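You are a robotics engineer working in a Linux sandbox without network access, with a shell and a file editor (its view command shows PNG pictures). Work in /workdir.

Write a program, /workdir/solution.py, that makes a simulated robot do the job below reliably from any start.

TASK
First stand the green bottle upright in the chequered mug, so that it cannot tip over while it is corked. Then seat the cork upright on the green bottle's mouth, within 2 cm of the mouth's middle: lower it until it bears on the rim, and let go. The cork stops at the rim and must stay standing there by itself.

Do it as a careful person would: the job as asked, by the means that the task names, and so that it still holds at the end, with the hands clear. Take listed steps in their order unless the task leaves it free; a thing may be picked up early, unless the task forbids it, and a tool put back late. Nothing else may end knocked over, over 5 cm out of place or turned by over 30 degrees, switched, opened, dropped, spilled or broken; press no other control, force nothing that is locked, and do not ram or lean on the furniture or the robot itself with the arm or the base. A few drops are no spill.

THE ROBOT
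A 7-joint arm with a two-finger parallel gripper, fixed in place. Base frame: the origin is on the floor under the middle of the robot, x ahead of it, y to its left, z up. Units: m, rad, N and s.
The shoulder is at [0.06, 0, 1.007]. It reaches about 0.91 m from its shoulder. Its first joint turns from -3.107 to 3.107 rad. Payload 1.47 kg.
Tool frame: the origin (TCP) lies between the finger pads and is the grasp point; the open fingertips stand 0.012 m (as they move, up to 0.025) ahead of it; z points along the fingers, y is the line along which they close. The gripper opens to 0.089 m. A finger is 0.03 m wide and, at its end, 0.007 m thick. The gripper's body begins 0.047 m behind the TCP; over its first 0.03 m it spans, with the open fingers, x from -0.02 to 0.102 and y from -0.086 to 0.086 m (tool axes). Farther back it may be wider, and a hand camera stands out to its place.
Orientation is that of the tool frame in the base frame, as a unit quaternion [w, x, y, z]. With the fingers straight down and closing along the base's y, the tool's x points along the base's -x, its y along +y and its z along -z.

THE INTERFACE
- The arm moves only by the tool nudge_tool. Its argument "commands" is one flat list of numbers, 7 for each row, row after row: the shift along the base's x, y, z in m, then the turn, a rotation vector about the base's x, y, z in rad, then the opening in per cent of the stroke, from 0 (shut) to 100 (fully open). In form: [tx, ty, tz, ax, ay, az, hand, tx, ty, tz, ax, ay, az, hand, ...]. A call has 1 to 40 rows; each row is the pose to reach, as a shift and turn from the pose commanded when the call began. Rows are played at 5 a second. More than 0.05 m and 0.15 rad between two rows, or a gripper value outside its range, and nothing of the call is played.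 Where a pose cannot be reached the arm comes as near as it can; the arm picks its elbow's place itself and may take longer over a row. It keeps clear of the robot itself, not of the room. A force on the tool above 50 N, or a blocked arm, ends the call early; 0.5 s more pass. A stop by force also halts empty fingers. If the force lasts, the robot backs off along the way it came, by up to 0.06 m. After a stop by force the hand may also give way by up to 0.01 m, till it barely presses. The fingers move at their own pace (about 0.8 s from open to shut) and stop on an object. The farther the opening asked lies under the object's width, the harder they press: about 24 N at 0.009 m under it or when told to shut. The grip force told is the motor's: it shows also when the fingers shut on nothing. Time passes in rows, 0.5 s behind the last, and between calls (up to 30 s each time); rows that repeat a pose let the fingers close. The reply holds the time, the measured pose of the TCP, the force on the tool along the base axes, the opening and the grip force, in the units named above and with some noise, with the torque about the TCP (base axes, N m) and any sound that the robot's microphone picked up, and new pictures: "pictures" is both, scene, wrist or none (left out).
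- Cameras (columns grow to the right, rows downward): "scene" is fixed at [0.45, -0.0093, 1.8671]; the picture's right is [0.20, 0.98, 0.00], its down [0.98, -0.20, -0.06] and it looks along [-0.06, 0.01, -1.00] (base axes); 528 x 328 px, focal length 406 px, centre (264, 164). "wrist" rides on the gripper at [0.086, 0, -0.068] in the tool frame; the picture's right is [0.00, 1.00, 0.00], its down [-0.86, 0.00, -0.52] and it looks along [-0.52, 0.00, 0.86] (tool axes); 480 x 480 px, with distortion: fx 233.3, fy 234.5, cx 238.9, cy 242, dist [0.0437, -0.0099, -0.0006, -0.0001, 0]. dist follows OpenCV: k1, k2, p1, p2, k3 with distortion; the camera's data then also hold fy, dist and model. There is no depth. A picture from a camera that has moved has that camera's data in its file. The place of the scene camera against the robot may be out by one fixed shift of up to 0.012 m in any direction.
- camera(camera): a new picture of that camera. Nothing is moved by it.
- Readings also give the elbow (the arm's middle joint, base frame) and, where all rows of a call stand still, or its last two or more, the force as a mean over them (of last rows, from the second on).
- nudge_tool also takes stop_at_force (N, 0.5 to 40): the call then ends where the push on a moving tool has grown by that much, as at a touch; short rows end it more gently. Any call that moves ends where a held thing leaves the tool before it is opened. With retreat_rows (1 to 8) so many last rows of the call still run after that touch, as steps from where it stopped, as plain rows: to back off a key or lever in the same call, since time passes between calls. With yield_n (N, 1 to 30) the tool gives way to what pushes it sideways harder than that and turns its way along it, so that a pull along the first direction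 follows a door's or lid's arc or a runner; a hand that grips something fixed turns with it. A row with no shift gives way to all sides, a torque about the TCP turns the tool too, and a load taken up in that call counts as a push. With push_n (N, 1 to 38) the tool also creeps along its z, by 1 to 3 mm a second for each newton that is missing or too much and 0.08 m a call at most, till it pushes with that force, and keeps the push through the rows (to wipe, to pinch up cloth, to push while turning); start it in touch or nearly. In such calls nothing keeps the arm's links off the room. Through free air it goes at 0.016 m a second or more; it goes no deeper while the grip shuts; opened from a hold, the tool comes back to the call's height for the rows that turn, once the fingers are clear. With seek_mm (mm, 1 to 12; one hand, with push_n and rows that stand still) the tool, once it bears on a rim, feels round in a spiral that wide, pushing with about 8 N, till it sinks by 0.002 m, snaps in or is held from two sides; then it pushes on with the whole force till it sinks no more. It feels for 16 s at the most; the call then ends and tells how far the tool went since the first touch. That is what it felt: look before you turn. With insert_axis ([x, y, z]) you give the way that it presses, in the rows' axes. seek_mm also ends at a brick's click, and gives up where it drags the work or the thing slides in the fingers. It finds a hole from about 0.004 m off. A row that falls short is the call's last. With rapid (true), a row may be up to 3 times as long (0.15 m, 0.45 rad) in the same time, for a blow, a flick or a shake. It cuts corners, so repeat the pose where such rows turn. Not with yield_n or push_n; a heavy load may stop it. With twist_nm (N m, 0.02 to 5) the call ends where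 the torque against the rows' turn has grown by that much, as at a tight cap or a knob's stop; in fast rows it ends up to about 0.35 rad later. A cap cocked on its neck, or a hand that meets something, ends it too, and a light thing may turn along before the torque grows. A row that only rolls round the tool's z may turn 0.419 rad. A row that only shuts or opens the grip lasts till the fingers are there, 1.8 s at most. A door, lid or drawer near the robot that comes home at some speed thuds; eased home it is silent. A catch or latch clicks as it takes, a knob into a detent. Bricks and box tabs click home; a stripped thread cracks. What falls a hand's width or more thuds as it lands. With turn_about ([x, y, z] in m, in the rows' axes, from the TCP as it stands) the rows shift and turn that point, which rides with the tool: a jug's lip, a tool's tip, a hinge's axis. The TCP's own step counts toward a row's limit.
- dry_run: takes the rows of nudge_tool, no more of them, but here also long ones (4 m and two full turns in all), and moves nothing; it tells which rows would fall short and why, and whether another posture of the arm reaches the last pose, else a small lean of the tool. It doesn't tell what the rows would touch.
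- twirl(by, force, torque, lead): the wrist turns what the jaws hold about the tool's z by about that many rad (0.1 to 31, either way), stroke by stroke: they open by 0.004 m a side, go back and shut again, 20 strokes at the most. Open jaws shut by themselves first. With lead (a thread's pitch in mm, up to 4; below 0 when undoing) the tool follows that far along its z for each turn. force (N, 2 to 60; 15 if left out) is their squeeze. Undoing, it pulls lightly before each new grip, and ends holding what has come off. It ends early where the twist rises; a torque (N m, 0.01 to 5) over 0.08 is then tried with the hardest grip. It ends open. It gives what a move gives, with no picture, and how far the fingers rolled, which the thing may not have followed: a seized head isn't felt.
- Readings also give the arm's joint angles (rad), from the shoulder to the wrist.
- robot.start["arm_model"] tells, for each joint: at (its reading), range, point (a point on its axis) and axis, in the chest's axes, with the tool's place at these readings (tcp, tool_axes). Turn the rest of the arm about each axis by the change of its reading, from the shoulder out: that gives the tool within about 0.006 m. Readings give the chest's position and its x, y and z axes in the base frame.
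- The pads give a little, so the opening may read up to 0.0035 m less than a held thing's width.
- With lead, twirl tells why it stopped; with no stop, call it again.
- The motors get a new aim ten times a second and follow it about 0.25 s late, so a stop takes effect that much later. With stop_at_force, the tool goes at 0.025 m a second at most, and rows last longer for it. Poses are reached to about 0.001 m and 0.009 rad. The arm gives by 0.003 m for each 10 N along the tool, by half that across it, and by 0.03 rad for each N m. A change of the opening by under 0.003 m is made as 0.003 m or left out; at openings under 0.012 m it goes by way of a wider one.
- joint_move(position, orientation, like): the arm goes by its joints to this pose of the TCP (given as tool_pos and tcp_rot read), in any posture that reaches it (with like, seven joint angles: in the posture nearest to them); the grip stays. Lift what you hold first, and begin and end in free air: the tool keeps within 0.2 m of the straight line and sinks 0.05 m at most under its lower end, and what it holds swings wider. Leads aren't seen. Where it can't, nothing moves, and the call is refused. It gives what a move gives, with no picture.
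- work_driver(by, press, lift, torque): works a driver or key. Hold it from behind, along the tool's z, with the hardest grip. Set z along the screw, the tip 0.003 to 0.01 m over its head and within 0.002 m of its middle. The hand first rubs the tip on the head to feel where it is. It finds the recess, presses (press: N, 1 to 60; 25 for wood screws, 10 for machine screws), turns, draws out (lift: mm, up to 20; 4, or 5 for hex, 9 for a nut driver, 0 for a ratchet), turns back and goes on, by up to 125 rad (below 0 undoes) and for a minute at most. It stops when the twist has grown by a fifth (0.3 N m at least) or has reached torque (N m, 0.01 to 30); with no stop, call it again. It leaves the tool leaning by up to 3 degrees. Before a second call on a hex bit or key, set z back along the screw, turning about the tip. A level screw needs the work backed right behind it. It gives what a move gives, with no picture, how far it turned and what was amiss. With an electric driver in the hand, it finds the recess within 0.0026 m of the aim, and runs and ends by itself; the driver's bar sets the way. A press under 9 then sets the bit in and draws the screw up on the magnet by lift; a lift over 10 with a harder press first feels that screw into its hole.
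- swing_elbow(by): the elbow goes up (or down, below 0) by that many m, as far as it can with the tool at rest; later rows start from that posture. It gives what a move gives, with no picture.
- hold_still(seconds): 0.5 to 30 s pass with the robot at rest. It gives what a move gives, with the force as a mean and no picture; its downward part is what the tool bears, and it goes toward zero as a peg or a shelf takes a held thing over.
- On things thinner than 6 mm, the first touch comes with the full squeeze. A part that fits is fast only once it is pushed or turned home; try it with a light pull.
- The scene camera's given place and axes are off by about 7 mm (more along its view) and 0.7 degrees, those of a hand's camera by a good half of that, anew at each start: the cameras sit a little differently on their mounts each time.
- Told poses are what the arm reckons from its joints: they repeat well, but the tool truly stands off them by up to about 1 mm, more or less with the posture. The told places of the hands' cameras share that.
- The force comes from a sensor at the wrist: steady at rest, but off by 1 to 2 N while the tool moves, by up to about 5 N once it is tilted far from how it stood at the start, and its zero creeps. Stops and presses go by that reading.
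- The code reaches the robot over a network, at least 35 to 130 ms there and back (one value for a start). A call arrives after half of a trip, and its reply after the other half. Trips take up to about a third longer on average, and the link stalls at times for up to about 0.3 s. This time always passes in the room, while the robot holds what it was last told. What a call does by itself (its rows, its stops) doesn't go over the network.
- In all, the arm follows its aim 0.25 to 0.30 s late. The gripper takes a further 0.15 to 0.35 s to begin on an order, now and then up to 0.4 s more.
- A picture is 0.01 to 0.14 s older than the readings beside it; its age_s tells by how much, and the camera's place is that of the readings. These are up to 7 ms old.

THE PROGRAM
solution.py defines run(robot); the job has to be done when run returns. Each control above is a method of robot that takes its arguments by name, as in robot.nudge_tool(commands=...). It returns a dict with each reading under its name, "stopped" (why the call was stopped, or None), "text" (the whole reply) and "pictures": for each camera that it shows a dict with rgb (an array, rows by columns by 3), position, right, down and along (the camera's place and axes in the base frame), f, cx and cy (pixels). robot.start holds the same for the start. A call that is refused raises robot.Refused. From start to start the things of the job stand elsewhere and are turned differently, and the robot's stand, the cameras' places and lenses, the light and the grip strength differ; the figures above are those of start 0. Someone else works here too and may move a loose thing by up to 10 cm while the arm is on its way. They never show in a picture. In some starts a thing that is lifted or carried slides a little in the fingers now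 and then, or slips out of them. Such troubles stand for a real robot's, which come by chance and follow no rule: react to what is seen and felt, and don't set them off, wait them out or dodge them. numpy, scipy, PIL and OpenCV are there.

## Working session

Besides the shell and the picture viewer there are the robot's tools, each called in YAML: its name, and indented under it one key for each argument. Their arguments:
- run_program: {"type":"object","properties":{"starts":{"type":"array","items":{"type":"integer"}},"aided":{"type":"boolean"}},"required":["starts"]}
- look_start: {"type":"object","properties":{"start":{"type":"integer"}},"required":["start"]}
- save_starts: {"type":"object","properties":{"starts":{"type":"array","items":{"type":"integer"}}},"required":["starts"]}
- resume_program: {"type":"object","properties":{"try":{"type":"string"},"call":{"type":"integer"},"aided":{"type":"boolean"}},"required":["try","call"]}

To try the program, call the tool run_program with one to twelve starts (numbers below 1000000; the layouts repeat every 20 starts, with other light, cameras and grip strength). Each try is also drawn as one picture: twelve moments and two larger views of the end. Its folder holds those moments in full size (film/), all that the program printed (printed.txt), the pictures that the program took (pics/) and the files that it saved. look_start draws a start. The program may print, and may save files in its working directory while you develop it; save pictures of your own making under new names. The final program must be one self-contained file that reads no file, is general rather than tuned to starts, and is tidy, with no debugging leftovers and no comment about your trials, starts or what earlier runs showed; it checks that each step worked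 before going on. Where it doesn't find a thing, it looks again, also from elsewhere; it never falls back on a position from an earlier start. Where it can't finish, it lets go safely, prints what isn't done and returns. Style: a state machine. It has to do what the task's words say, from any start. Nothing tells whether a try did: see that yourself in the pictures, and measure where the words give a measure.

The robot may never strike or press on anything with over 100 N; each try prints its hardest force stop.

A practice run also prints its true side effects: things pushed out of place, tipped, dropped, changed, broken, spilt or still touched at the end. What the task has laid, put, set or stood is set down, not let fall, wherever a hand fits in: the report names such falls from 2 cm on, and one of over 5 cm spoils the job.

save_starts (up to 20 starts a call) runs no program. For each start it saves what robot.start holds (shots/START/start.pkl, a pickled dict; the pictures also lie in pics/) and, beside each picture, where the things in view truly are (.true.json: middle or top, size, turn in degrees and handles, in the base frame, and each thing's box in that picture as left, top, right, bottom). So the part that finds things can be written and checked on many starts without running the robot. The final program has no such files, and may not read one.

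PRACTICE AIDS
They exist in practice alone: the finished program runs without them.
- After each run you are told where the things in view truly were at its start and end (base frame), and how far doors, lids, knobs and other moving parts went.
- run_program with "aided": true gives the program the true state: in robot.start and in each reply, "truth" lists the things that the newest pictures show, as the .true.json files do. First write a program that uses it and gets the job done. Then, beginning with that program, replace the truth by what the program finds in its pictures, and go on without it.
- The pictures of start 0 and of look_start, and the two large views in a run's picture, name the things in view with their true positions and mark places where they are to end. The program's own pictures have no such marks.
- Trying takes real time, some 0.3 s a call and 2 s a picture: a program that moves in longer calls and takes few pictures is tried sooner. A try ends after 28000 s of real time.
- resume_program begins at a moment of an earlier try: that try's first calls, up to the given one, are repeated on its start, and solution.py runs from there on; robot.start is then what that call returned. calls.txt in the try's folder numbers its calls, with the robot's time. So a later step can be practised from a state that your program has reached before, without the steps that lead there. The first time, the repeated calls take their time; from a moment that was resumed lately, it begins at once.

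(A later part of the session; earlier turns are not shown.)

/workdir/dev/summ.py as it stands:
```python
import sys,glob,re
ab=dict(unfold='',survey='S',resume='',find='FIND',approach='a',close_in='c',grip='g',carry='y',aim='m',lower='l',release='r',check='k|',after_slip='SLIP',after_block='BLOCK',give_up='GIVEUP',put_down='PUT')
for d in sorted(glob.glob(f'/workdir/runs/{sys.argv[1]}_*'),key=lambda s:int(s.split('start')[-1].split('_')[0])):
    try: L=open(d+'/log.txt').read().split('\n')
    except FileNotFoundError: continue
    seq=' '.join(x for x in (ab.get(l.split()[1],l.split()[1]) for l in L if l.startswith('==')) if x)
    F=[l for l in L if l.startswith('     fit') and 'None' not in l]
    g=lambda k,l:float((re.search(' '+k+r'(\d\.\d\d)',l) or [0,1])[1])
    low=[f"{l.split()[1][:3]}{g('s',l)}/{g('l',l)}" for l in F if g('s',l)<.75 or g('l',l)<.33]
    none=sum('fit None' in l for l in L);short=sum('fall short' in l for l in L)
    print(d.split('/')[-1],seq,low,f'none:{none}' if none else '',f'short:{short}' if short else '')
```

```bash
cd /workdir; python3 dev/summ.py 009 | cut -c1-400; for s in 58 45; do echo "#### $s"; awk '/DROP/{f=1} /check/{f=0} f' runs/009_start$s/log.txt | sed '/== check/q' | grep -v "every row is in reach" | sed -e 's/ m\[.*//' | cut -c1-190 | head -$((s==58?75:8)); done
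```

```text
009_start40 S a c g DROP SLIP FIND a c g y m l r k| a c g y m l r k| ['bot0.69/1.0', 'bot0.69/1.0', 'bot0.55/1.0', 'bot0.57/1.0', 'bot0.67/1.0', 'bot0.65/1.0', 'bot0.65/1.0', 'bot0.72/1.0', 'bot0.58/1.0', 'bot0.59/1.0', 'bot0.66/1.0', 'bot0.68/1.0', 'bot0.67/1.0', 'bot0.69/1.0', 'bot0.67/1.0', 'bot0.46/1.0', 'cor0.27/1.0', 'cor0.16/1.0', 'cor0.32/1.0', 'cor0.34/1.0', 'cor0.31/1.0', 'cor0.37/1.0', 
009_start43 S a c g DROP SLIP FIND a c g y m l r a c g y m l r k| a c g y SLIP FIND a c g y m l r k| ['bot0.74/1.0', 'bot0.73/1.0', 'bot0.61/1.0', 'bot0.58/1.0', 'bot0.62/1.0', 'bot0.6/1.0', 'bot0.62/1.0', 'bot0.57/1.0', 'bot0.6/1.0', 'bot0.63/1.0', 'bot0.53/1.0', 'bot0.57/1.0', 'bot0.62/1.0', 'bot0.64/1.0', 'bot0.57/1.0', 'bot0.52/1.0', 'bot0.55/1.0', 'bot0.61/1.0', 'bot0.62/1.0', 'bot0.67/1.0', 
009_start45 S a c g DROP BLOCK y m l r k| a c g y m l r k| ['bot0.63/1.0', 'bot0.7/1.0', 'bot0.57/1.0', 'bot0.62/1.0', 'bot0.63/1.0', 'bot0.54/1.0', 'bot0.71/1.0', 'bot0.69/1.0', 'bot0.74/1.0', 'bot0.69/1.0', 'bot0.52/1.0', 'cor0.16/1.0', 'cor0.14/1.0', 'cor0.31/1.0', 'cor0.31/1.0', 'cor0.46/1.0', 'cor0.44/1.0', 'cor0.54/1.0', 'cor0.46/1.0', 'cor0.59/1.0', 'cor0.43/1.0', 'cor0.59/1.0', 'cor0.59/1.
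009_start47 S a c g DROP BLOCK y m l r k| a c g y m l r k| ['bot0.68/1.0', 'bot0.67/1.0', 'bot0.66/1.0', 'bot0.71/1.0', 'bot0.73/1.0', 'bot0.55/1.0', 'bot0.65/1.0', 'bot0.69/1.0', 'bot0.58/1.0', 'cor0.19/1.0', 'cor0.2/1.0', 'cor0.25/1.0', 'cor0.26/1.0', 'cor0.36/1.0', 'cor0.38/1.0', 'cor0.55/1.0', 'cor0.42/1.0', 'cor0.49/1.0', 'cor0.44/1.0', 'cor0.68/1.0', 'cor0.56/1.0', 'cor0.33/1.0', 'cor0.37/1.
009_start55 S a c g DROP BLOCK y m l r k| a c g y m l r k| ['bot0.65/1.0', 'bot0.64/1.0', 'bot0.68/1.0', 'bot0.68/1.0', 'bot0.64/1.0', 'bot0.58/1.0', 'bot0.52/1.0', 'cor0.21/1.0', 'cor0.13/1.0', 'cor0.33/1.0', 'cor0.36/1.0', 'cor0.33/1.0', 'cor0.4/1.0', 'cor0.5/1.0', 'cor0.53/1.0', 'cor0.47/1.0', 'cor0.39/1.0', 'cor0.48/1.0', 'cor0.52/1.0', 'cor0.31/1.0', 'cor0.27/1.0', 'cor0.68/1.0', 'cor0.0/1.0'
009_start58 S a c g DROP SLIP FIND a c g y m l r a c g y m l r k| a c g y m l r k| ['bot0.66/1.0', 'bot0.7/1.0', 'bot0.66/1.0', 'bot0.61/1.0', 'bot0.67/1.0', 'bot0.63/1.0', 'bot0.63/1.0', 'bot0.67/1.0', 'bot0.71/1.0', 'bot0.65/1.0', 'bot0.74/1.0', 'bot0.6/1.0', 'bot0.64/1.0', 'bot0.68/1.0', 'bot0.64/1.0', 'bot0.73/1.0', 'bot0.68/1.0', 'bot0.61/1.0', 'bot0.69/1.0', 'bot0.72/1.0', 'bot0.63/1.0', 'bo
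#### 58
== DROP bottle
  #16 nudge_tool t29.6 [0.5434, -0.3077, 0.9749] w0.0281 F[-0.3, 0.4, -3.6] q[-0.5  0.5 -0.3  1.3  0.5  1.6  0.9]  
  #17 nudge_tool t31.7 [0.558, -0.2129, 0.9506] w0.0281 F[0.0, 0.0, -2.3] q[-0.   0.2 -0.3  1.8 -0.   1.1  1.4]  
  #18 nudge_tool t33.7 [0.5584, -0.213, 0.9504] w0.0877 F[-0.1, -0.3, 0.6] q[-0.   0.2 -0.3  1.8 -0.   1.1  1.4]  
  #19 nudge_tool t35.1 [0.5577, -0.2129, 1.0306] w0.0877 F[-0.1, -0.3, 0.5] q[-0.   0.2 -0.4  1.6 -0.1  1.3  1.3]  
  #20 hold_still t38.8 [0.5578, -0.2128, 1.0303] w0.0877 F[0.0, -0.3, 0.5] q[-0.   0.2 -0.4  1.6 -0.1  1.3  1.3]  
== after_slip green bottle
  #21 nudge_tool t42.2 [0.5728, -0.0972, 1.1] w0.0877 F[-0.2, -0.3, 0.2] q[ 0.1  0.2 -0.4  1.5  0.1  1.5  2.6]  
  #22 nudge_tool t43.4 [0.5729, -0.0973, 1.0998] w0.0877 F[0.2, -0.1, 0.2] q[ 0.1  0.2 -0.4  1.5  0.1  1.5  2.6]  
== resume green bottle
== find green bottle
  #24 nudge_tool t44.6 [0.5732, -0.0957, 1.0999] w0.0877 F[0.2, -0.1, 0.2] q[ 0.1  0.2 -0.4  1.5  0.1  1.5  2.6]  
  #25 shot 6 b[0.563, -0.165, 0.78]90
  #27 nudge_tool t47.1 [0.4057, -0.1801, 1.1002] w0.0877 F[0.2, 0.0, 0.0] q[ 0.1 -0.3 -0.4  2.  -0.1  1.5  2.8]  
  #28 shot 7 b[0.563, -0.165, 0.78]90
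  #30 nudge_tool t49.5 [0.4353, -0.364, 1.0999] w0.0877 F[0.0, 0.1, 0.2] q[-0.2  0.2 -0.7  1.4  0.1  1.5  2.6]  
  #31 shot 8 b[0.563, -0.165, 0.78]90
     search green bottle 0.25 True 3 16 12.2s
     fit bottle [ 0.5487 -0.2739  0.7792] ax[0.125 0.992 0.   ] s1.00 l0.76 d [ -31.6 -334.9   21.2]
== resume green bottle
== approach green bottle
  #32 nudge_tool t64.5 [0.4085, -0.3375, 1.1499] w0.0877 F[0.0, -0.4, 0.2] q[-0.1  0.1 -0.7  1.4  0.1  1.6  2.6]  
  #33 joint_move t66.7 [0.4649, -0.111, 1.1501] w0.0877 F[-0.3, 0.1, 0.4] q[-0.3 -0.2  0.   1.7  0.   1.6  1.4]  
  #35 nudge_tool t70.0 [0.5655, -0.139, 0.8455] w0.0877 F[0.1, -0.3, 1.5] q[-0.2  0.4  0.1  2.  -0.6  0.9  2. ]  
  #36 shot 9 b[0.563, -0.165, 0.78]90
     fit bottle [ 0.549  -0.2759  0.7792] ax[0.123 0.992 0.   ] s0.99 l0.75 d [ 0.3 -2.   0. ]
== close_in green bottle
  #37 nudge_tool t76.2 [0.5623, -0.1705, 0.7834] w0.0877 F[0.5, -0.2, 1.4] q[-0.3  0.5  0.1  2.  -0.7  0.8  2. ]  
  #38 shot 10 b[0.563, -0.165, 0.78]90
     fit bottle [ 0.5492 -0.2744  0.7792] ax[0.126 0.992 0.   ] s0.94 l0.71 d [0.2 1.5 0. ]
== grip green bottle
  #39 nudge_tool t80.7 [0.5622, -0.1699, 0.7833] w0.0589 F[0.1, -0.5, 1.5] q[-0.3  0.5  0.1  2.  -0.7  0.8  2. ]  
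  #40 nudge_tool t82.1 [0.5622, -0.1702, 0.8131] w0.0589 F[0.2, -0.1, -1.6] q[-0.3  0.4  0.1  2.  -0.7  0.8  2. ]  
  #41 shot 11 b[0.563, -0.165, 0.809]90
     fit bottle [ 0.5491 -0.2747  0.8082] ax[0.126 0.992 0.   ] s0.93 d [-0.1  0.  -0.6]
     fit bottle [ 0.5501 -0.2765  0.805 ] ax[0.126 0.992 0.   ] s0.81 d [ 0.8 -1.8  3.2]
     fit bottle [ 0.5477 -0.274   0.797 ] ax[0.124 0.992 0.001] s0.61 d [-1.5  0.7  2.2]
     fit bottle [ 0.5493 -0.2757  0.7903] ax[0.12  0.993 0.002] s0.67 d [ 0.1 -1.   2.5]
     fit bottle [ 0.5472 -0.2757  0.7832] ax[0.126 0.992 0.006] s0.63 d [-2.  -1.   2.4]
     fit bottle [ 0.5458 -0.2758  0.7758] ax[ 0.119  0.993 -0.   ] s0.63 d [-3.5 -1.1  1.9]
== carry green bottle
  #43 nudge_tool t88.3 [0.56, -0.1667, 1.0767] w0.0589 F[-0.8, 1.2, -2.8] q[-0.5  0.  -0.   1.8  0.4  1.2  1.8]  
  #44 nudge_tool t93.2 [0.5592, -0.1632, 0.8954] w0.0589 F[-1.5, 2.9, -1.3] q[-0.5  0.1 -0.   2.4  2.1  0.7  0.6]  
  #45 shot 12 b[0.563, -0.162, 0.9]0
     fit bottle [ 0.5647 -0.1623  0.7887] ax[-0.    -0.003  1.   ] s0.87 d [ 0.7 -0.2 -1.4]
     fit bottle [ 0.5648 -0.1623  0.7887] ax[-0.002 -0.003  1.   ] s0.88 d [ 0.8 -0.2  5.6]
     fit bottle [ 0.562  -0.162   0.7803] ax[ 0.003 -0.005  1.   ] s0.67 d [-2.   0.1  4.2]
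     fit bottle [ 0.5619 -0.1619  0.7712] ax[ 0.003 -0.006  1.   ] s0.71 d [-2.1  0.3  2.1]
     fit bottle [ 0.564  -0.162   0.7582] ax[ 0.    -0.006  1.   ] s0.65 d [ 0.1  0.1 -3.9]
     fit bottle [ 0.5619 -0.1617  0.7545] ax[ 0.004 -0.007  1.   ] s0.74 d [-2.1  0.5 -0.6]
== aim green bottle
  #46 nudge_tool t94.9 [0.5574, -0.1638, 0.8718] w0.0589 F[-1.4, 3.1, -1.2] q[-0.5  0.2 -0.   2.4  2.2  0.8  0.5]  
  #47 shot 13 b[0.561, -0.163, 0.876]0
     fit bottle [ 0.5633 -0.1633  0.7655] ax[ 0.001 -0.003  1.   ] s0.82 d [ 0.4 -0.1  0.4]
     fit bottle [ 0.5606 -0.1631  0.7599] ax[ 0.001 -0.003  1.   ] s0.60 d [-2.2  0.   1.7]
     fit bottle [ 0.5607 -0.1631  0.7582] ax[ 0.001 -0.002  1.   ] s0.64 d [-2.1  0.   7.1]
     fit bottle [ 0.5607 -0.1631  0.7426] ax[ 0.002 -0.002  1.   ] s0.68 d [-2.2  0.1 -1.5]
     fit bottle [ 0.562  -0.1633  0.7326] ax[-0.    -0.001  1.   ] s0.64 d [-0.9 -0.1 -4.6]
     fit bottle [ 0.5607 -0.163   0.7311] ax[ 0.002 -0.003  1.   ] s0.73 d [-2.2  0.1  1. ]
== lower green bottle
  #48 nudge_tool t97.6 [0.5585, -0.1635, 0.8583] w0.0589 F[-1.7, 3.1, 1.1] q[-0.5  0.2 -0.   2.4  2.2  0.8  0.5] stopped in row 9: the force on the tool changed by as much as was aske 
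  #49 shot 14 b[0.562, -0.162, 0.863]0
     fit bottle [ 0.5631 -0.1628  0.7528] ax[0.001 0.001 1.   ] s0.90 d [-1.5  0.1  0.7]
     fit bottle [ 0.5654 -0.1631  0.7514] ax[-0.006 -0.001  1.   ] s0.75 d [ 0.7 -0.2  6.3]
     fit bottle [ 0.5619 -0.1627  0.7426] ax[-0.001 -0.004  1.   ] s0.68 d [-2.7  0.2  4.5]
     fit bottle [ 0.5661 -0.1632  0.7278] ax[-0.002 -0.003  1.   ] s0.61 d [ 1.4 -0.2 -3.3]
     fit bottle [ 0.5659 -0.1632  0.7258] ax[-0.002 -0.003  1.   ] s0.69 d [ 1.3 -0.2  1.7]
     fit bottle [ 0.5621 -0.1627  0.7161] ax[-0.001 -0.003  1.   ] s0.72 d [-2.6  0.2 -1. ]
== release green bottle
  #50 nudge_tool t99.7 [0.558, -0.1635, 0.8583] w0.0889 F[-1.7, 3.1, 1.5] q[-0.5  0.2 -0.   2.4  2.2  0.8  0.5]  
  #51 nudge_tool t101.5 [0.4997, -0.1728, 0.8852] w0.0889 F[-1.7, 3.0, 1.3] q[-0.5 -0.  -0.1  2.6  2.   0.8  0.5]  
  #52 nudge_tool t102.8 [0.4997, -0.173, 0.8853] w0.0889 F[-1.4, 2.9, 1.5] q[-0.5 -0.  -0.1  2.6  2.   0.8  0.5]  
== approach green bottle
  #54 nudge_tool t107.5 [0.5384, -0.1674, 1.012] w0.0889 F[-0.6, 1.1, 0.7] q[-0.7 -0.1  0.3  2.2  0.3  0.8  2.4]  
  #55 shot 15 b[0.562, -0.162, 0.862]0
#### 45
== DROP bottle
  #16 nudge_tool t33.8 [0.4857, -0.2146, 1.0847] w0.028 F[-0.3, 0.1, -2.6] q[ 0.   0.4 -0.8  1.3  0.4  2.   0.3]  
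  #17 nudge_tool t35.9 [0.5791, -0.2745, 1.0072] w0.028 F[0.2, 0.0, -2.3] q[-0.5  1.  -0.6  0.4  0.7  2.1  0.4]  
== after_block green bottle
  #18 nudge_tool t37.2 [0.577, -0.2742, 1.0147] w0.028 F[-0.3, 0.1, -2.8] q[-0.5  1.  -0.5  0.4  0.6  2.2  0.4]  
== resume green bottle
== carry green bottle
  #20 nudge_tool t42.6 [0.5993, -0.0388, 1.0929] w0.028 F[-0.3, -0.1, -3.9] q[ 0.4 -0.  -0.6  1.8  0.3  1.1  2.3]  
```

View /workdir/runs/009_start58/film.png

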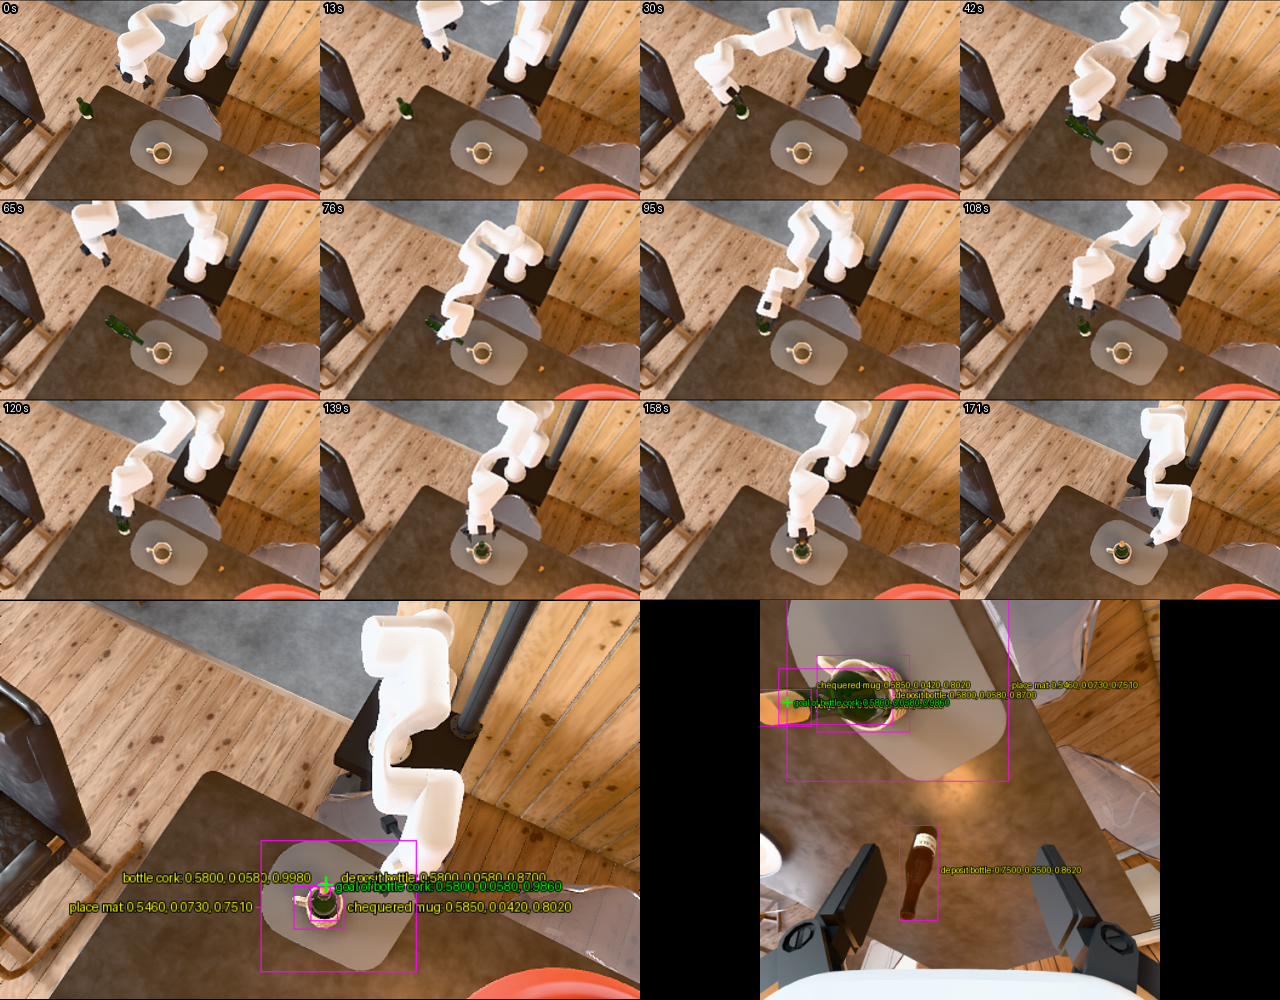

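```bash
cd /workdir; ls dev runs | head -100; cat dev/build.sh; wc -l dev/p*.py dev/tail.py
```

```text
dev:
ba.py
build.sh
core.py
core_old.py
corkfeat.pkl
corkset.pkl
joint.py
joint2.py
kin.py
m0.png
m1.png
m2.png
m3.png
m4.png
mont.py
mounts.pkl
mounts2.pkl
mounts3.pkl
o1.txt
o2.txt
ov.py
p1_vision.py
p2_old.py
p2_search.py
p3_arm.py
p4_job.py
probe.py
reach.py
setup_bottle.py
setup_cork.py
sheet.png
sheet.py
slides.py
summ.py
t1.py
t10.py
t11.py
t12.py
t13.py
t14.py
t15.py
t16.py
t17.py
t2.py
t3.py
t4.py
t5.py
t6.py
t7.py
t8.py
t9.py
tail.py
vis.py
z.png

runs:
002_start0
003_start0
003_start1
003_start10
003_start11
003_start2
003_start3
003_start4
003_start5
003_start6
003_start7
003_start8
003_start9
004_start0
004_start1
004_start2
005_start23
005_start24
005_start25
005_start26
005_start27
005_start28
005_start29
005_start30
005_start31
005_start32
005_start33
005_start34
006_start40
006_start43
006_start45
006_start47
007_start40
007_start45
007_start47
007_start52
007_start55
007_start58
008_start40
008_start43
008_start45
008_start47
008_start55
cd /workdir/dev; cat p1_vision.py p2_search.py p3_arm.py p4_job.py > core.py
case "$1" in dev) cat core.py tail.py $2 > ../solution.py;; final) cp core.py ../solution.py;; esac
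  326 dev/p1_vision.py
  116 dev/p2_old.py
  110 dev/p2_search.py
  178 dev/p3_arm.py
  511 dev/p4_job.py
  108 dev/probe.py
   67 dev/tail.py
 1416 total
```

```bash
cd /workdir; cat dev/p1_vision.py
```

```text
"""Stand the green bottle in the chequered mug, then seat the cork on its mouth.

Things are found by laying their outlines on the edges in the pictures. The job is a state
machine (class Job): every state checks its own result and names the state that follows.
"""
from collections import Counter
from contextlib import suppress
from dataclasses import dataclass
from functools import cached_property

import cv2
import numpy as np
from scipy.spatial.transform import Rotation

UP = np.array([0.0, 0.0, 1.0])
SHOULDER = np.array([0.06, 0.0, 1.007])
TABLE_Z = 0.75
MUG_FLOOR = 0.008       # the inside floor of the mug, over the table
PAD_HALF = 0.015        # half the width of a finger
FINGERTIP = 0.024       # how far nearly shut fingers reach beyond the TCP
OPEN_WIDTH = 0.0887
IN_SIGHT = 0.07         # the share of a thing's outline that must show for it to be judged
CLEAR = 0.6             # the share of what shows that must lie on edges for it to count as seen


# ---------------------------------------------------------------- geometry

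def unit(v):
    return v / np.maximum(np.linalg.norm(v, axis=-1, keepdims=True), 1e-12)


def level(angle):
    """The horizontal unit vector with this heading."""
    return np.stack([np.cos(angle), np.sin(angle), np.zeros_like(angle)], axis=-1)


def heading_of(v):
    return float(np.arctan2(v[1], v[0]))


def apart(a, b):
    """Horizontal distance."""
    return np.linalg.norm((a - b)[..., :2], axis=-1)


class Shape:
    """A solid of revolution, given as (radius, height) pairs in mm from its foot up."""

    def __init__(self, name, profile, spacing, creases=False, bore=None):
        self.name = name
        self.radii, self.heights = np.array(profile, float).T / 1000
        self.radius, self.height = self.radii.max(), self.heights[-1]
        self.spacing = spacing      # between the points of its outline
        self.creases = creases      # the edges of its end faces show against its side
        self.bore = bore            # inner radius of an open top

    def radius_at(self, height):
        return np.interp(height, self.heights, self.radii)


BOTTLE_PROFILE = [(29.2, 0), (29.2, 120.5), (13.4, 170), (11.4, 214), (13.1, 216), (13.1, 225)]
BOTTLE = Shape("green bottle", BOTTLE_PROFILE, 0.004)
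OTHER_BOTTLE = Shape("other bottle", BOTTLE_PROFILE, 0.004)
MUG = Shape("chequered mug", [(41, 0), (43.3, 101)], 0.005, bore=0.0387)
CORK = Shape("cork", [(11.8, 0), (9.8, 30)], 0.002, creases=True)


@dataclass
class Thing:
    """A shape at a place: the middle of its foot, and its axis from foot to top."""
    shape: Shape
    foot: np.ndarray
    axis: np.ndarray
    score: float = 0.0      # the share of its outline that lies on edges

    def at(self, height):
        return self.foot + height * self.axis

    @property
    def top(self):
        return self.at(self.shape.height)

    @property
    def middle(self):
        return self.at(self.shape.height / 2)

    @property
    def lies(self):
        return abs(self.axis[2]) < 0.7

    @property
    def highest(self):
        """The height of its highest point."""
        return max(self.foot[2], self.top[2]) + (self.shape.radius if self.lies else 0.0)

    def moved(self, turn, shift, pivot=0.0):
        return Thing(self.shape, pivot + turn @ (self.foot - pivot) + shift, turn @ self.axis,
                     self.score)

    def offset(self, other):
        return max(np.linalg.norm(self.foot - other.foot), np.linalg.norm(self.top - other.top))

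    def covers(self, eye, points, grow=0.0, behind=False):
        """Which sight lines from the eye cut the solid before the points (or also behind them)."""
        rays = points - eye
        reach = np.linalg.norm(rays, axis=-1, keepdims=True)
        rays = rays / reach
        span = np.hypot(self.shape.height / 2, self.shape.radius) + abs(grow)
        depth = (rays @ (self.middle - eye))[:, None] + np.linspace(-span, span, 90)
        inner = eye - self.foot + depth[..., None] * rays[:, None]
        height = inner @ self.axis
        radius = np.linalg.norm(inner - height[..., None] * self.axis, axis=-1)
        cut = ((radius < self.shape.radius_at(height) + grow)
               & (height > -grow) & (height < self.shape.height + grow))
        return (cut & (behind | (depth < reach))).any(axis=1)

    def outline(self, eye):
        """Points and tangents of the edges that show from the eye."""
        shape = self.shape
        eye_height = (eye - self.foot) @ self.axis
        radial = eye - self.at(eye_height)
        near = unit(radial)
        side = np.cross(self.axis, near)

        def outward(angle):
            return np.multiply.outer(np.cos(angle), near) + np.multiply.outer(np.sin(angle), side)

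        def circle(radius, height):
            out = outward(np.arange(0, 2 * np.pi, 0.75 * shape.spacing / radius))
            return self.at(height) + radius * out, np.cross(self.axis, out), out

        parts = []
        for r0, r1, h0, h1 in zip(shape.radii, shape.radii[1:], shape.heights, shape.heights[1:]):
            slope = (r1 - r0) / (h1 - h0)
            graze = (r0 + slope * (eye_height - h0)) / max(np.linalg.norm(radial), 1e-6)
            if abs(graze) < 1:
                rise = np.arange(shape.spacing / 2, h1 - h0, shape.spacing)[:, None]
                for out in outward(np.arccos(graze) * np.array([1, -1])):
                    way = self.axis + slope * out
                    parts.append((self.at(h0) + r0 * out + rise * way, unit(way) + 0 * rise))
        parts += [circle(shape.radii[end], shape.heights[end])[:2] for end in (0, -1)]
        points, tangents = (np.vstack(part) for part in zip(*parts))
        shown = ~self.covers(eye, points, grow=-0.0004, behind=not shape.creases)
        points, tangents = points[shown], tangents[shown]
        if shape.bore:
            ring, along, out = circle(shape.bore, shape.height)
            facing = ((eye - ring) * out).sum(axis=1) > 0
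            points, tangents = np.vstack([points, ring[facing]]), np.vstack([tangents, along[facing]])
        return points, tangents


@dataclass
class Hand:
    """The tool's place, its axes (as columns) and its opening."""
    position: np.ndarray
    axes: np.ndarray
    width: float

    def to_tool(self, thing):
        return thing.moved(self.axes.T, -self.axes.T @ self.position)

    def to_base(self, thing):
        return thing.moved(self.axes, self.position)

    def covers(self, eye, points):
        """Which points show on or close beside the fingers or the gripper's body."""
        eye = (eye - self.position) @ self.axes
        rays = (points - self.position) @ self.axes - eye
        tip = 0.013 + 0.013 * np.sqrt(max(0.0, 1 - self.width / OPEN_WIDTH))
        hidden = np.zeros(points.shape[:-1], bool)
        for x in np.linspace(-PAD_HALF, PAD_HALF, 5):
            cross = eye + rays * ((x - eye[0]) / np.minimum(rays[..., :1], -1e-9))
            beside, ahead = np.abs(cross[..., 1]) - self.width / 2, cross[..., 2]
            hidden |= (beside > -0.0015) & (beside < 0.011) & (ahead < tip)
        return hidden | (ahead < -0.04) | ((beside > 0) & (ahead < tip - 0.036))

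    def finger_edges(self):
        """Points and tangents of the wide open fingers' outline, as the hand camera sees it."""
        lines = [((15, 7.1, 8), (15, 7.1, -4)), ((15, 8.1, -10), (15, 8.1, -24)),
                 ((15, 3, 10), (15, 6.5, 10)), ((11, 0, 10.9), (-11, 0, 10.9)),
                 ((-15, 0, 6), (-15, 0, -22))]
        points, tangents = [], []
        for line in np.array(lines) / 1000 + [0, OPEN_WIDTH / 2, 0]:
            for start, end in (line, line * [1, -1, 1]):
                points.append(np.linspace(start, end, 8))
                tangents.append(np.tile(unit(end - start), (8, 1)))
        return self.position + np.vstack(points) @ self.axes.T, np.vstack(tangents) @ self.axes.T


# ---------------------------------------------------------------- pictures

class View:
    """A picture of the hand camera; mount is that camera's error (shift, turn) in its own axes."""

    def __init__(self, picture, hand, mount):
        axes = np.column_stack([picture["right"], picture["down"], picture["along"]])
        axes = Rotation.from_matrix(axes).as_matrix()
        self.eye = np.asarray(picture["position"], float) + axes @ mount[:3]
        self.axes = axes @ Rotation.from_rotvec(mount[3:]).as_matrix()
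        self.focal = np.array([picture["f"], picture["fy"]])
        self.centre = np.array([picture["cx"], picture["cy"]]) - 0.5
        self.distortion = picture["dist"]
        self.hand = hand
        self.screens = []       # what the hand holds
        self.colour = cv2.GaussianBlur(np.log(picture["rgb"].astype(np.float32) + 25), (0, 0), 0.7)

    def project(self, points):
        local = (points - self.eye) @ self.axes
        x, y = (np.clip(local[..., k] / np.maximum(local[..., 2], 1e-3), -1.6, 1.6) for k in (0, 1))
        k1, k2, p1, p2, k3 = self.distortion
        rr = x * x + y * y
        gain = 1 + rr * (k1 + rr * (k2 + rr * k3))
        bent = [x * gain + 2 * p1 * x * y + p2 * (rr + 2 * x * x),
                y * gain + 2 * p2 * x * y + p1 * (rr + 2 * y * y)]
        return np.stack(bent, axis=-1) * self.focal + self.centre

    def shows(self, points, screens=()):
        """Which points lie in the picture and are hidden neither by the hand nor by the screens."""
        pixels = self.project(points)
        shown = ((pixels > 3) & (pixels < np.array(self.colour.shape[1::-1]) - 4)).all(axis=-1)
        shown &= ~self.hand.covers(self.eye, points)
        for screen in (*self.screens, *screens):
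            shown &= ~screen.covers(self.eye, points, grow=0.002)
        return shown

    def edges(self, thing, screens=()):
        """Points and tangents of the thing's outline in sight, and their share of the whole."""
        points, tangents = thing.outline(self.eye)
        shown = self.shows(points, screens)
        return points[shown], tangents[shown], shown.sum() / max(len(shown), 1)

    def sample(self, image, pixels):
        return cv2.remap(image, pixels.astype(np.float32), None, cv2.INTER_LINEAR,
                         borderMode=cv2.BORDER_REPLICATE)

    def read(self, image, points):
        """The image's values where the points show."""
        return self.sample(image, self.project(points)[None])[0]

    @cached_property
    def grain(self):
        """Each pixel's edge direction as a vector at twice its angle, shorter where it is faint."""
        dx, dy = (cv2.Sobel(self.colour, -1, k, 1 - k) / 8 for k in (1, 0))
        tensor = np.dstack([term.sum(axis=-1) for term in
                            (dx * dx - dy * dy, 2 * dx * dy, dx * dx + dy * dy)])
        tensor = cv2.GaussianBlur(tensor, (0, 0), 0.8)
        return tensor[..., :2] / (tensor[..., 2:] + 0.015 ** 2)

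    @cached_property
    def chequering(self):
        """High where white and orange alternate closely."""
        warmth = self.colour[..., 0] - self.colour[..., 2]
        ripple = np.abs(warmth - cv2.GaussianBlur(warmth, (0, 0), 4))
        return cv2.GaussianBlur(np.minimum(ripple, 0.2), (0, 0), 2)


def align(curves, pivot, freedom):
    """The small rigid motion that lays curves best on the edges in their pictures.

    curves: (view, points, tangents) each. freedom: one row (shift, turn about the pivot) for each
    way to move, as long as the motion expected. Gives the motion and the share of points on edges.
    """
    steps = np.arange(-24, 24.1, 0.5)
    slopes, strengths = [], []
    for view, points, tangents in curves:
        pixels = view.project(points)
        along = unit(view.project(points + 1e-4 * tangents) - pixels)
        across = along[:, ::-1] * [1, -1]
        moves = freedom[:, None, :3] + np.cross(freedom[:, None, 3:], points - pivot)
        slopes.append(((view.project(points + 0.01 * moves) - pixels) * across).sum(-1).T * 100)
        line = pixels[:, None] + steps[:, None] * across[:, None]
        colour = sum(view.sample(view.colour, line + k * along[:, None]) for k in (-1.5, 0, 1.5)) / 3
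        strengths.append(2 * np.linalg.norm(np.gradient(colour, axis=1), axis=-1))
    slope, strength = np.vstack(slopes), np.vstack(strengths)
    merit = strength / (strength + 0.06)
    rows = np.arange(len(slope))

    def pick(table, offsets):
        return table[rows, np.clip(np.rint((offsets - steps[0]) * 2).astype(int), 0, len(steps) - 1)]

    def worth(tries):
        return pick(merit, tries @ slope.T).sum(axis=1) - 0.5 * (tries ** 2).sum(axis=1)

    tries = np.random.default_rng(0).normal(size=(600 * len(freedom), len(freedom)))
    tries[0] = 0
    tries = tries[np.argsort(-worth(tries))[:12]]
    for blur in (2.0, 1.5, 1.0, 1.0, 1.0):
        offsets = tries @ slope.T
        pull = strength ** 3 * np.exp(-0.5 * ((steps - offsets[..., None]) / blur) ** 2) + 1e-30
        edges = (pull * steps).sum(axis=-1) / pull.sum(axis=-1)
        weight = 2 * pick(merit, edges) ** 2 / (1 + ((edges - offsets) / blur) ** 2)
        normal = np.einsum("tn,ni,nj->tij", weight, slope, slope) + np.eye(len(freedom))
        tries = np.linalg.solve(normal, ((weight * edges) @ slope)[..., None])[..., 0]
    best = tries[np.argmax(worth(tries))]
    offsets = slope @ best
    on = np.max([pick(strength, offsets + k) for k in (-1, -0.5, 0, 0.5, 1)], axis=0)
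    off = np.min([pick(strength, offsets + k) for k in (-3.5, 3.5)], axis=0)
    return best @ freedom, float(np.mean((on > 0.03) & (on > 2 * off)))


def measure_mount(picture, hand):
    """The hand camera's mounting error, from where the open fingers show, and how well they fit."""
    mount, spread = np.zeros(6), np.array([0.004, 0.004, 0.006, 0.005, 0.005, 0.005])
    for share in (1.0, 0.4, 0.2):
        view = View(picture, hand, mount)
        axes = np.kron(np.eye(2), view.axes)
        motion, score = align([(view, *hand.finger_edges())], view.eye, (axes * spread * share).T)
        mount = mount - motion @ axes
    return mount, score


def fit(views, thing, freedom, screens=(), pivot=None):
    """The thing, moved within its freedom to where the views show it; score 0 if they don't."""
    pivot = thing.middle if pivot is None else pivot
    for share in (1.0, 0.3):
        curves = []
        for view in views:
            points, tangents, share_shown = view.edges(thing, screens)
            if share_shown >= IN_SIGHT:
                curves.append((view, points, tangents))
        if not curves:
            return Thing(thing.shape, thing.foot, thing.axis)
        motion, score = align(curves, pivot, freedom * share)
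        thing = thing.moved(Rotation.from_rotvec(motion[3:]).as_matrix(), motion[:3], pivot)
        thing.score = score
    return thing
```

```bash
cd /workdir; cat dev/p2_search.py dev/p3_arm.py
```

```text
# ---------------------------------------------------------------- finding things

TILE = 0.06
TABLE_FRONT = 0.3       # nothing nearer to the robot than this is on the table
ALIKE = 0.25            # the least likeness of a thing that counts as seen


def resting(shape, place, axis):
    """The shape at rest on the table: on an end or on its side, whichever the axis is nearer to."""
    if abs(axis[2]) > 0.7:
        axis, height = np.sign(axis[2]) * UP, shape.height / 2
    else:
        taper = (shape.radii[0] - shape.radii[1]) / shape.heights[1]
        axis = unit(level(heading_of(axis)) - taper * UP)
        height = shape.radii[0] - taper * shape.height / 2
    middle = np.array([place[0], place[1], TABLE_Z + height])
    return Thing(shape, middle - axis * shape.height / 2, axis)


def square(half, step):
    ticks = np.arange(-half, half + 1e-9, step)
    return np.array([(x, y, 0.0) for x in ticks for y in ticks])


def likeness(views, thing, screens, shifts=np.zeros((1, 3))):
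    """For each shift of the thing, how well the grain of the views runs along its outline.

    The cork, which any two stripes would resemble, is judged by the worse of its two directions.
    """
    total, weights = np.zeros(len(shifts)), 1.0
    for view in views:
        points, tangents, share = view.edges(thing, screens)
        if not share:
            continue
        pixels = view.project(points)
        x, y = unit(view.project(points + 1e-4 * tangents) - pixels).T
        wanted = np.column_stack([y * y - x * x, -2 * x * y])
        slopes = (view.project(points + 1e-3 * np.eye(3)[:, None]) - pixels) * 1e3
        grain = view.sample(view.grain, pixels + np.tensordot(shifts, slopes, 1))
        along = wanted @ wanted.mean(axis=0) > 0
        groups = np.column_stack([along, ~along] if thing.shape is CORK else [along | ~along])
        agreement = (grain * wanted).sum(axis=-1) @ groups / np.maximum(groups.sum(axis=0), 1)
        length = thing.shape.spacing * view.focal[0] / np.linalg.norm(points - view.eye, axis=1)
        weight = min(length.sum() / 90, 2.0) ** 2
        total += weight * agreement.min(axis=1)
        weights += weight
    return total / weights


def has_colour(view, shape, spots):
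    """Which of the spots show in the colours of this kind of thing."""
    if shape is MUG:
        return view.read(view.chequering, spots) > 0.03
    red, green, blue = view.read(view.colour, spots).T
    if shape is CORK:
        return (red > green) & (red < green + 0.6) & (green > blue + 0.1) & (green > 4.2)
    return (green > np.maximum(red, blue)) == (shape is BOTTLE)


def coloured_right(views, thing, screens):
    votes = []
    for view in views:
        spots = thing.at(thing.shape.height * np.tile([0.42, 0.55, 0.68], 3)[:, None])
        if thing.shape is MUG:
            spots += MUG.radius * level(heading_of(view.eye - thing.foot) + np.linspace(-0.7, 0.7, 9))
        votes.extend(has_colour(view, thing.shape, spots)[view.shows(spots, screens)])
    return len(votes) > 0 and np.mean(votes) > 0.6


def scan(views, shape, axes, centre, radius):
    """The shape with each of the axes, at its best place in each tile of the table about the centre."""
    shifts = square(TILE / 2, 0.003)
    tiles = square(TILE * np.ceil(radius / TILE), TILE) + centre
    for tile in tiles[(apart(tiles, centre) < radius + TILE / 2) & (tiles[:, 0] > TABLE_FRONT)]:
        spots = resting(shape, tile, axes[0]).middle + shifts[::5]
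        seeing = [view for view in views if view.shows(spots).any()]
        if not any(shape is MUG or has_colour(view, shape, spots).any() for view in seeing):
            continue
        for axis in axes:
            guess = resting(shape, tile, axis)
            scores = likeness(seeing, guess, (), shifts)
            guess.score = scores.max()
            yield guess.moved(np.eye(3), shifts[scores.argmax()])


def search(views, shape, centre, radius, screens, fallen):
    """Guesses for the shape on the table about the centre, best first. Unless fallen, it stands."""
    guesses = list(scan(views, shape, [UP], centre, radius))
    if fallen:
        turns = np.linspace(0, 2 * np.pi, int(shape.height / 0.0022), endpoint=False)
        guesses += scan(views, shape, level(turns), centre, radius)
    guesses = sorted(guesses, key=lambda guess: -guess.score)[:60]
    guesses = [guess for guess in guesses if coloured_right(views, guess, screens)][:8]
    return guesses + [resting(shape, guess.middle, -guess.axis) for guess in guesses if guess.lies]


def best_of(views, guesses, screens):
    """The guess that suits the views best once it is slid into place, or None if none does."""
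    best, least = None, ALIKE
    for guess in guesses:
        spin = 0.004 / guess.shape.height if guess.lies else 0.0
        freedom = np.diag([0.0035, 0.0035, 0, 0, 0, spin])
        thing = fit(views, guess, freedom[freedom.any(axis=1)], screens)
        alike = likeness(views, thing, screens)[0]
        if thing.score > CLEAR and alike > least:
            if thing.shape is not CORK or coloured_right(views, thing, screens):
                best, least = thing, alike
    return best


# ---------------------------------------------------------------- the arm

SWING = np.radians(28)      # the hand's usual heading off straight out: clear of the wrist's stop
WRIST_BACK = 0.247          # from the TCP to the middle of the wrist
ARM_SPAN = 0.649            # from the shoulder to the wrist, with the arm stretched
# Balls (x, y, z, radius; tool frame) that wrap the open fingers, the hand and its camera.
HAND_BALLS = np.array([(0, 0.05, -0.005, 0.022), (0, -0.05, -0.005, 0.022),
                       (0, 0.055, -0.07, 0.033), (0, -0.055, -0.07, 0.033), (0, 0, -0.085, 0.04),
                       (0.08, 0.025, -0.072, 0.034), (0.08, -0.025, -0.072, 0.034),
                       (0, 0, -0.15, 0.055)])


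class Slipped(Exception):
    """The held thing has left the fingers."""


class Blocked(Exception):
    """A move has not got to its end."""


def bearing(place):
    """The direction from the shoulder to the place."""
    return heading_of(place - SHOULDER)


def within(place, radius):
    """The place, drawn in toward the shoulder until it lies within the radius."""
    return place - level(bearing(place)) * max(0.0, apart(place, SHOULDER) - radius)


@dataclass
class Pose:
    """A pose of the tool whose fingers close horizontally. They lean by tilt from straight down
    toward the heading; the camera sits behind them and looks toward the heading."""
    position: np.ndarray
    heading: float
    tilt: float

    @classmethod
    def swung(cls, position, tilt, swing=SWING):
        return cls(position, bearing(position) + swing, tilt)

    @property
    def axes(self):
        y = level(self.heading + np.pi / 2)
        z = np.sin(self.tilt) * level(self.heading) - np.cos(self.tilt) * UP
        return np.column_stack([np.cross(y, z), y, z])

    @property
    def swing(self):
        return self.heading - bearing(self.position)

    @property
    def wrist(self):
        return self.position - WRIST_BACK * self.axes[:, 2]

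    @property
    def balls(self):
        """The middles and radii of balls that wrap the hand and the near end of the forearm."""
        hand = self.position + HAND_BALLS[:, :3] @ self.axes.T
        forearm = self.wrist + np.outer([0, 0.08, 0.16], unit(SHOULDER + 0.3 * UP - self.wrist))
        return np.vstack([hand, forearm]), np.append(HAND_BALLS[:, 3], [0.06] * 3)

    @property
    def sag(self):
        """How far the hand reaches below the TCP."""
        middles, radii = self.balls
        return self.position[2] - (middles[:, 2] - radii).min()

    def raised(self, z):
        """The pose at this height, drawn in toward the shoulder as far as the arm then needs."""
        wrist = self.wrist + (z - self.position[2]) * UP
        radius = np.sqrt((ARM_SPAN - 0.025) ** 2 - (wrist[2] - SHOULDER[2]) ** 2)
        return self.shifted(within(wrist, radius) - self.wrist)

    def shifted(self, shift):
        return Pose(self.position + shift, self.heading, self.tilt)

    def toward(self, goal, share):
        return Pose(self.position + share * (goal.position - self.position),
                    self.heading + share * (goal.heading - self.heading),
                    self.tilt + share * (goal.tilt - self.tilt))

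    def turn_to(self, goal):
        return abs(goal.heading - self.heading) + abs(goal.tilt - self.tilt)

    def room(self, thing):
        """The gap between the hand and the thing."""
        middles, radii = self.balls
        height = np.clip((middles - thing.foot) @ thing.axis, 0, thing.shape.height)
        outer = middles - thing.at(height[:, None])
        along = outer @ thing.axis
        across = np.linalg.norm(outer - along[:, None] * thing.axis, axis=1)
        return (np.hypot(np.maximum(across - thing.shape.radius_at(height), 0), along) - radii).min()


class Arm:
    """The robot's moves, each of them checked."""

    def __init__(self, robot):
        self.robot = robot
        self.reading = robot.start
        self.opening = 100.0
        self.loaded = False

    @property
    def hand(self):
        axes = Rotation.from_quat(np.roll(self.reading["tcp_rot"], -1)).as_matrix()
        return Hand(np.array(self.reading["tool_pos"]), axes, self.reading["gripper_width"])

    @property
    def pose(self):
        hand = self.hand
        heading = heading_of(hand.axes[:, 1]) - np.pi / 2
        tilt = np.arctan2(hand.axes[:, 2] @ level(heading), -hand.axes[2, 2])
        by_joints = bearing(hand.position) + np.pi - self.reading["joint angles"][-1]
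        turns = round((by_joints - heading) / (2 * np.pi))
        return Pose(hand.position, heading + 2 * np.pi * turns, tilt)

    def picture(self):
        return self.robot.camera(camera="wrist")["pictures"]["wrist"]

    def unfold(self, pose):
        """Go by the joints to the pose, with the elbow up."""
        quaternion = np.roll(Rotation.from_matrix(pose.axes).as_quat(), 1)
        self.reading = self.robot.joint_move(
            position=pose.position.tolist(), orientation=quaternion.tolist(),
            like=[bearing(pose.position), -0.3, 0.0, 1.8, 0.0, 1.7, np.pi - pose.swing])

    def split(self, route, step, turn):
        """The route as poses that lie at most a step and a turn apart."""
        poses = []
        for last, goal in zip([self.pose, *route], route):
            length = np.linalg.norm(goal.position - last.position)
            count = int(np.ceil(max(length / step, last.turn_to(goal) / turn, 1)))
            poses += [last.toward(goal, (k + 1) / count) for k in range(count)]
        return poses

    def rows(self, poses):
        hand = self.hand
        return [float(value) for pose in poses for value in
                (*(pose.position - hand.position),
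                 *Rotation.from_matrix(pose.axes @ hand.axes.T).as_rotvec(), self.opening)]

    def reaches(self, route):
        reply = self.robot.dry_run(commands=self.rows(self.split(route, 0.15, 0.4)))
        return "would fall short" not in reply["text"]

    def play(self, poses, **options):
        self.reading = self.robot.nudge_tool(commands=self.rows(poses), **options)
        if self.loaded and self.hand.width < 0.008:
            raise Slipped

    def move(self, *route, step=0.03):
        """Go through free air along the route."""
        poses = self.split(route, step, 0.1)
        for first in range(0, len(poses), 25):
            part = poses[first:first + 25]
            self.play(part + part[-1:])
            short = np.linalg.norm(self.hand.position - part[-1].position)
            if self.reading["stopped"] or short > 0.015:
                raise Blocked

    def feel(self, goal, force, step=0.005):
        """Go slowly toward the goal; tells whether a touch ended the move."""
        poses = self.split([goal], step, 0.05)
        for first in range(0, len(poses), 40):
            self.play(poses[first:first + 40], stop_at_force=force)
            if self.reading["stopped"]:
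                return True
        return False

    def set_fingers(self, width):
        self.opening = float(np.clip(100 * width / OPEN_WIDTH, 0, 100))
        self.loaded = False
        self.reading = self.robot.nudge_tool(commands=[0, 0, 0, 0, 0, 0, self.opening] * 3)
```

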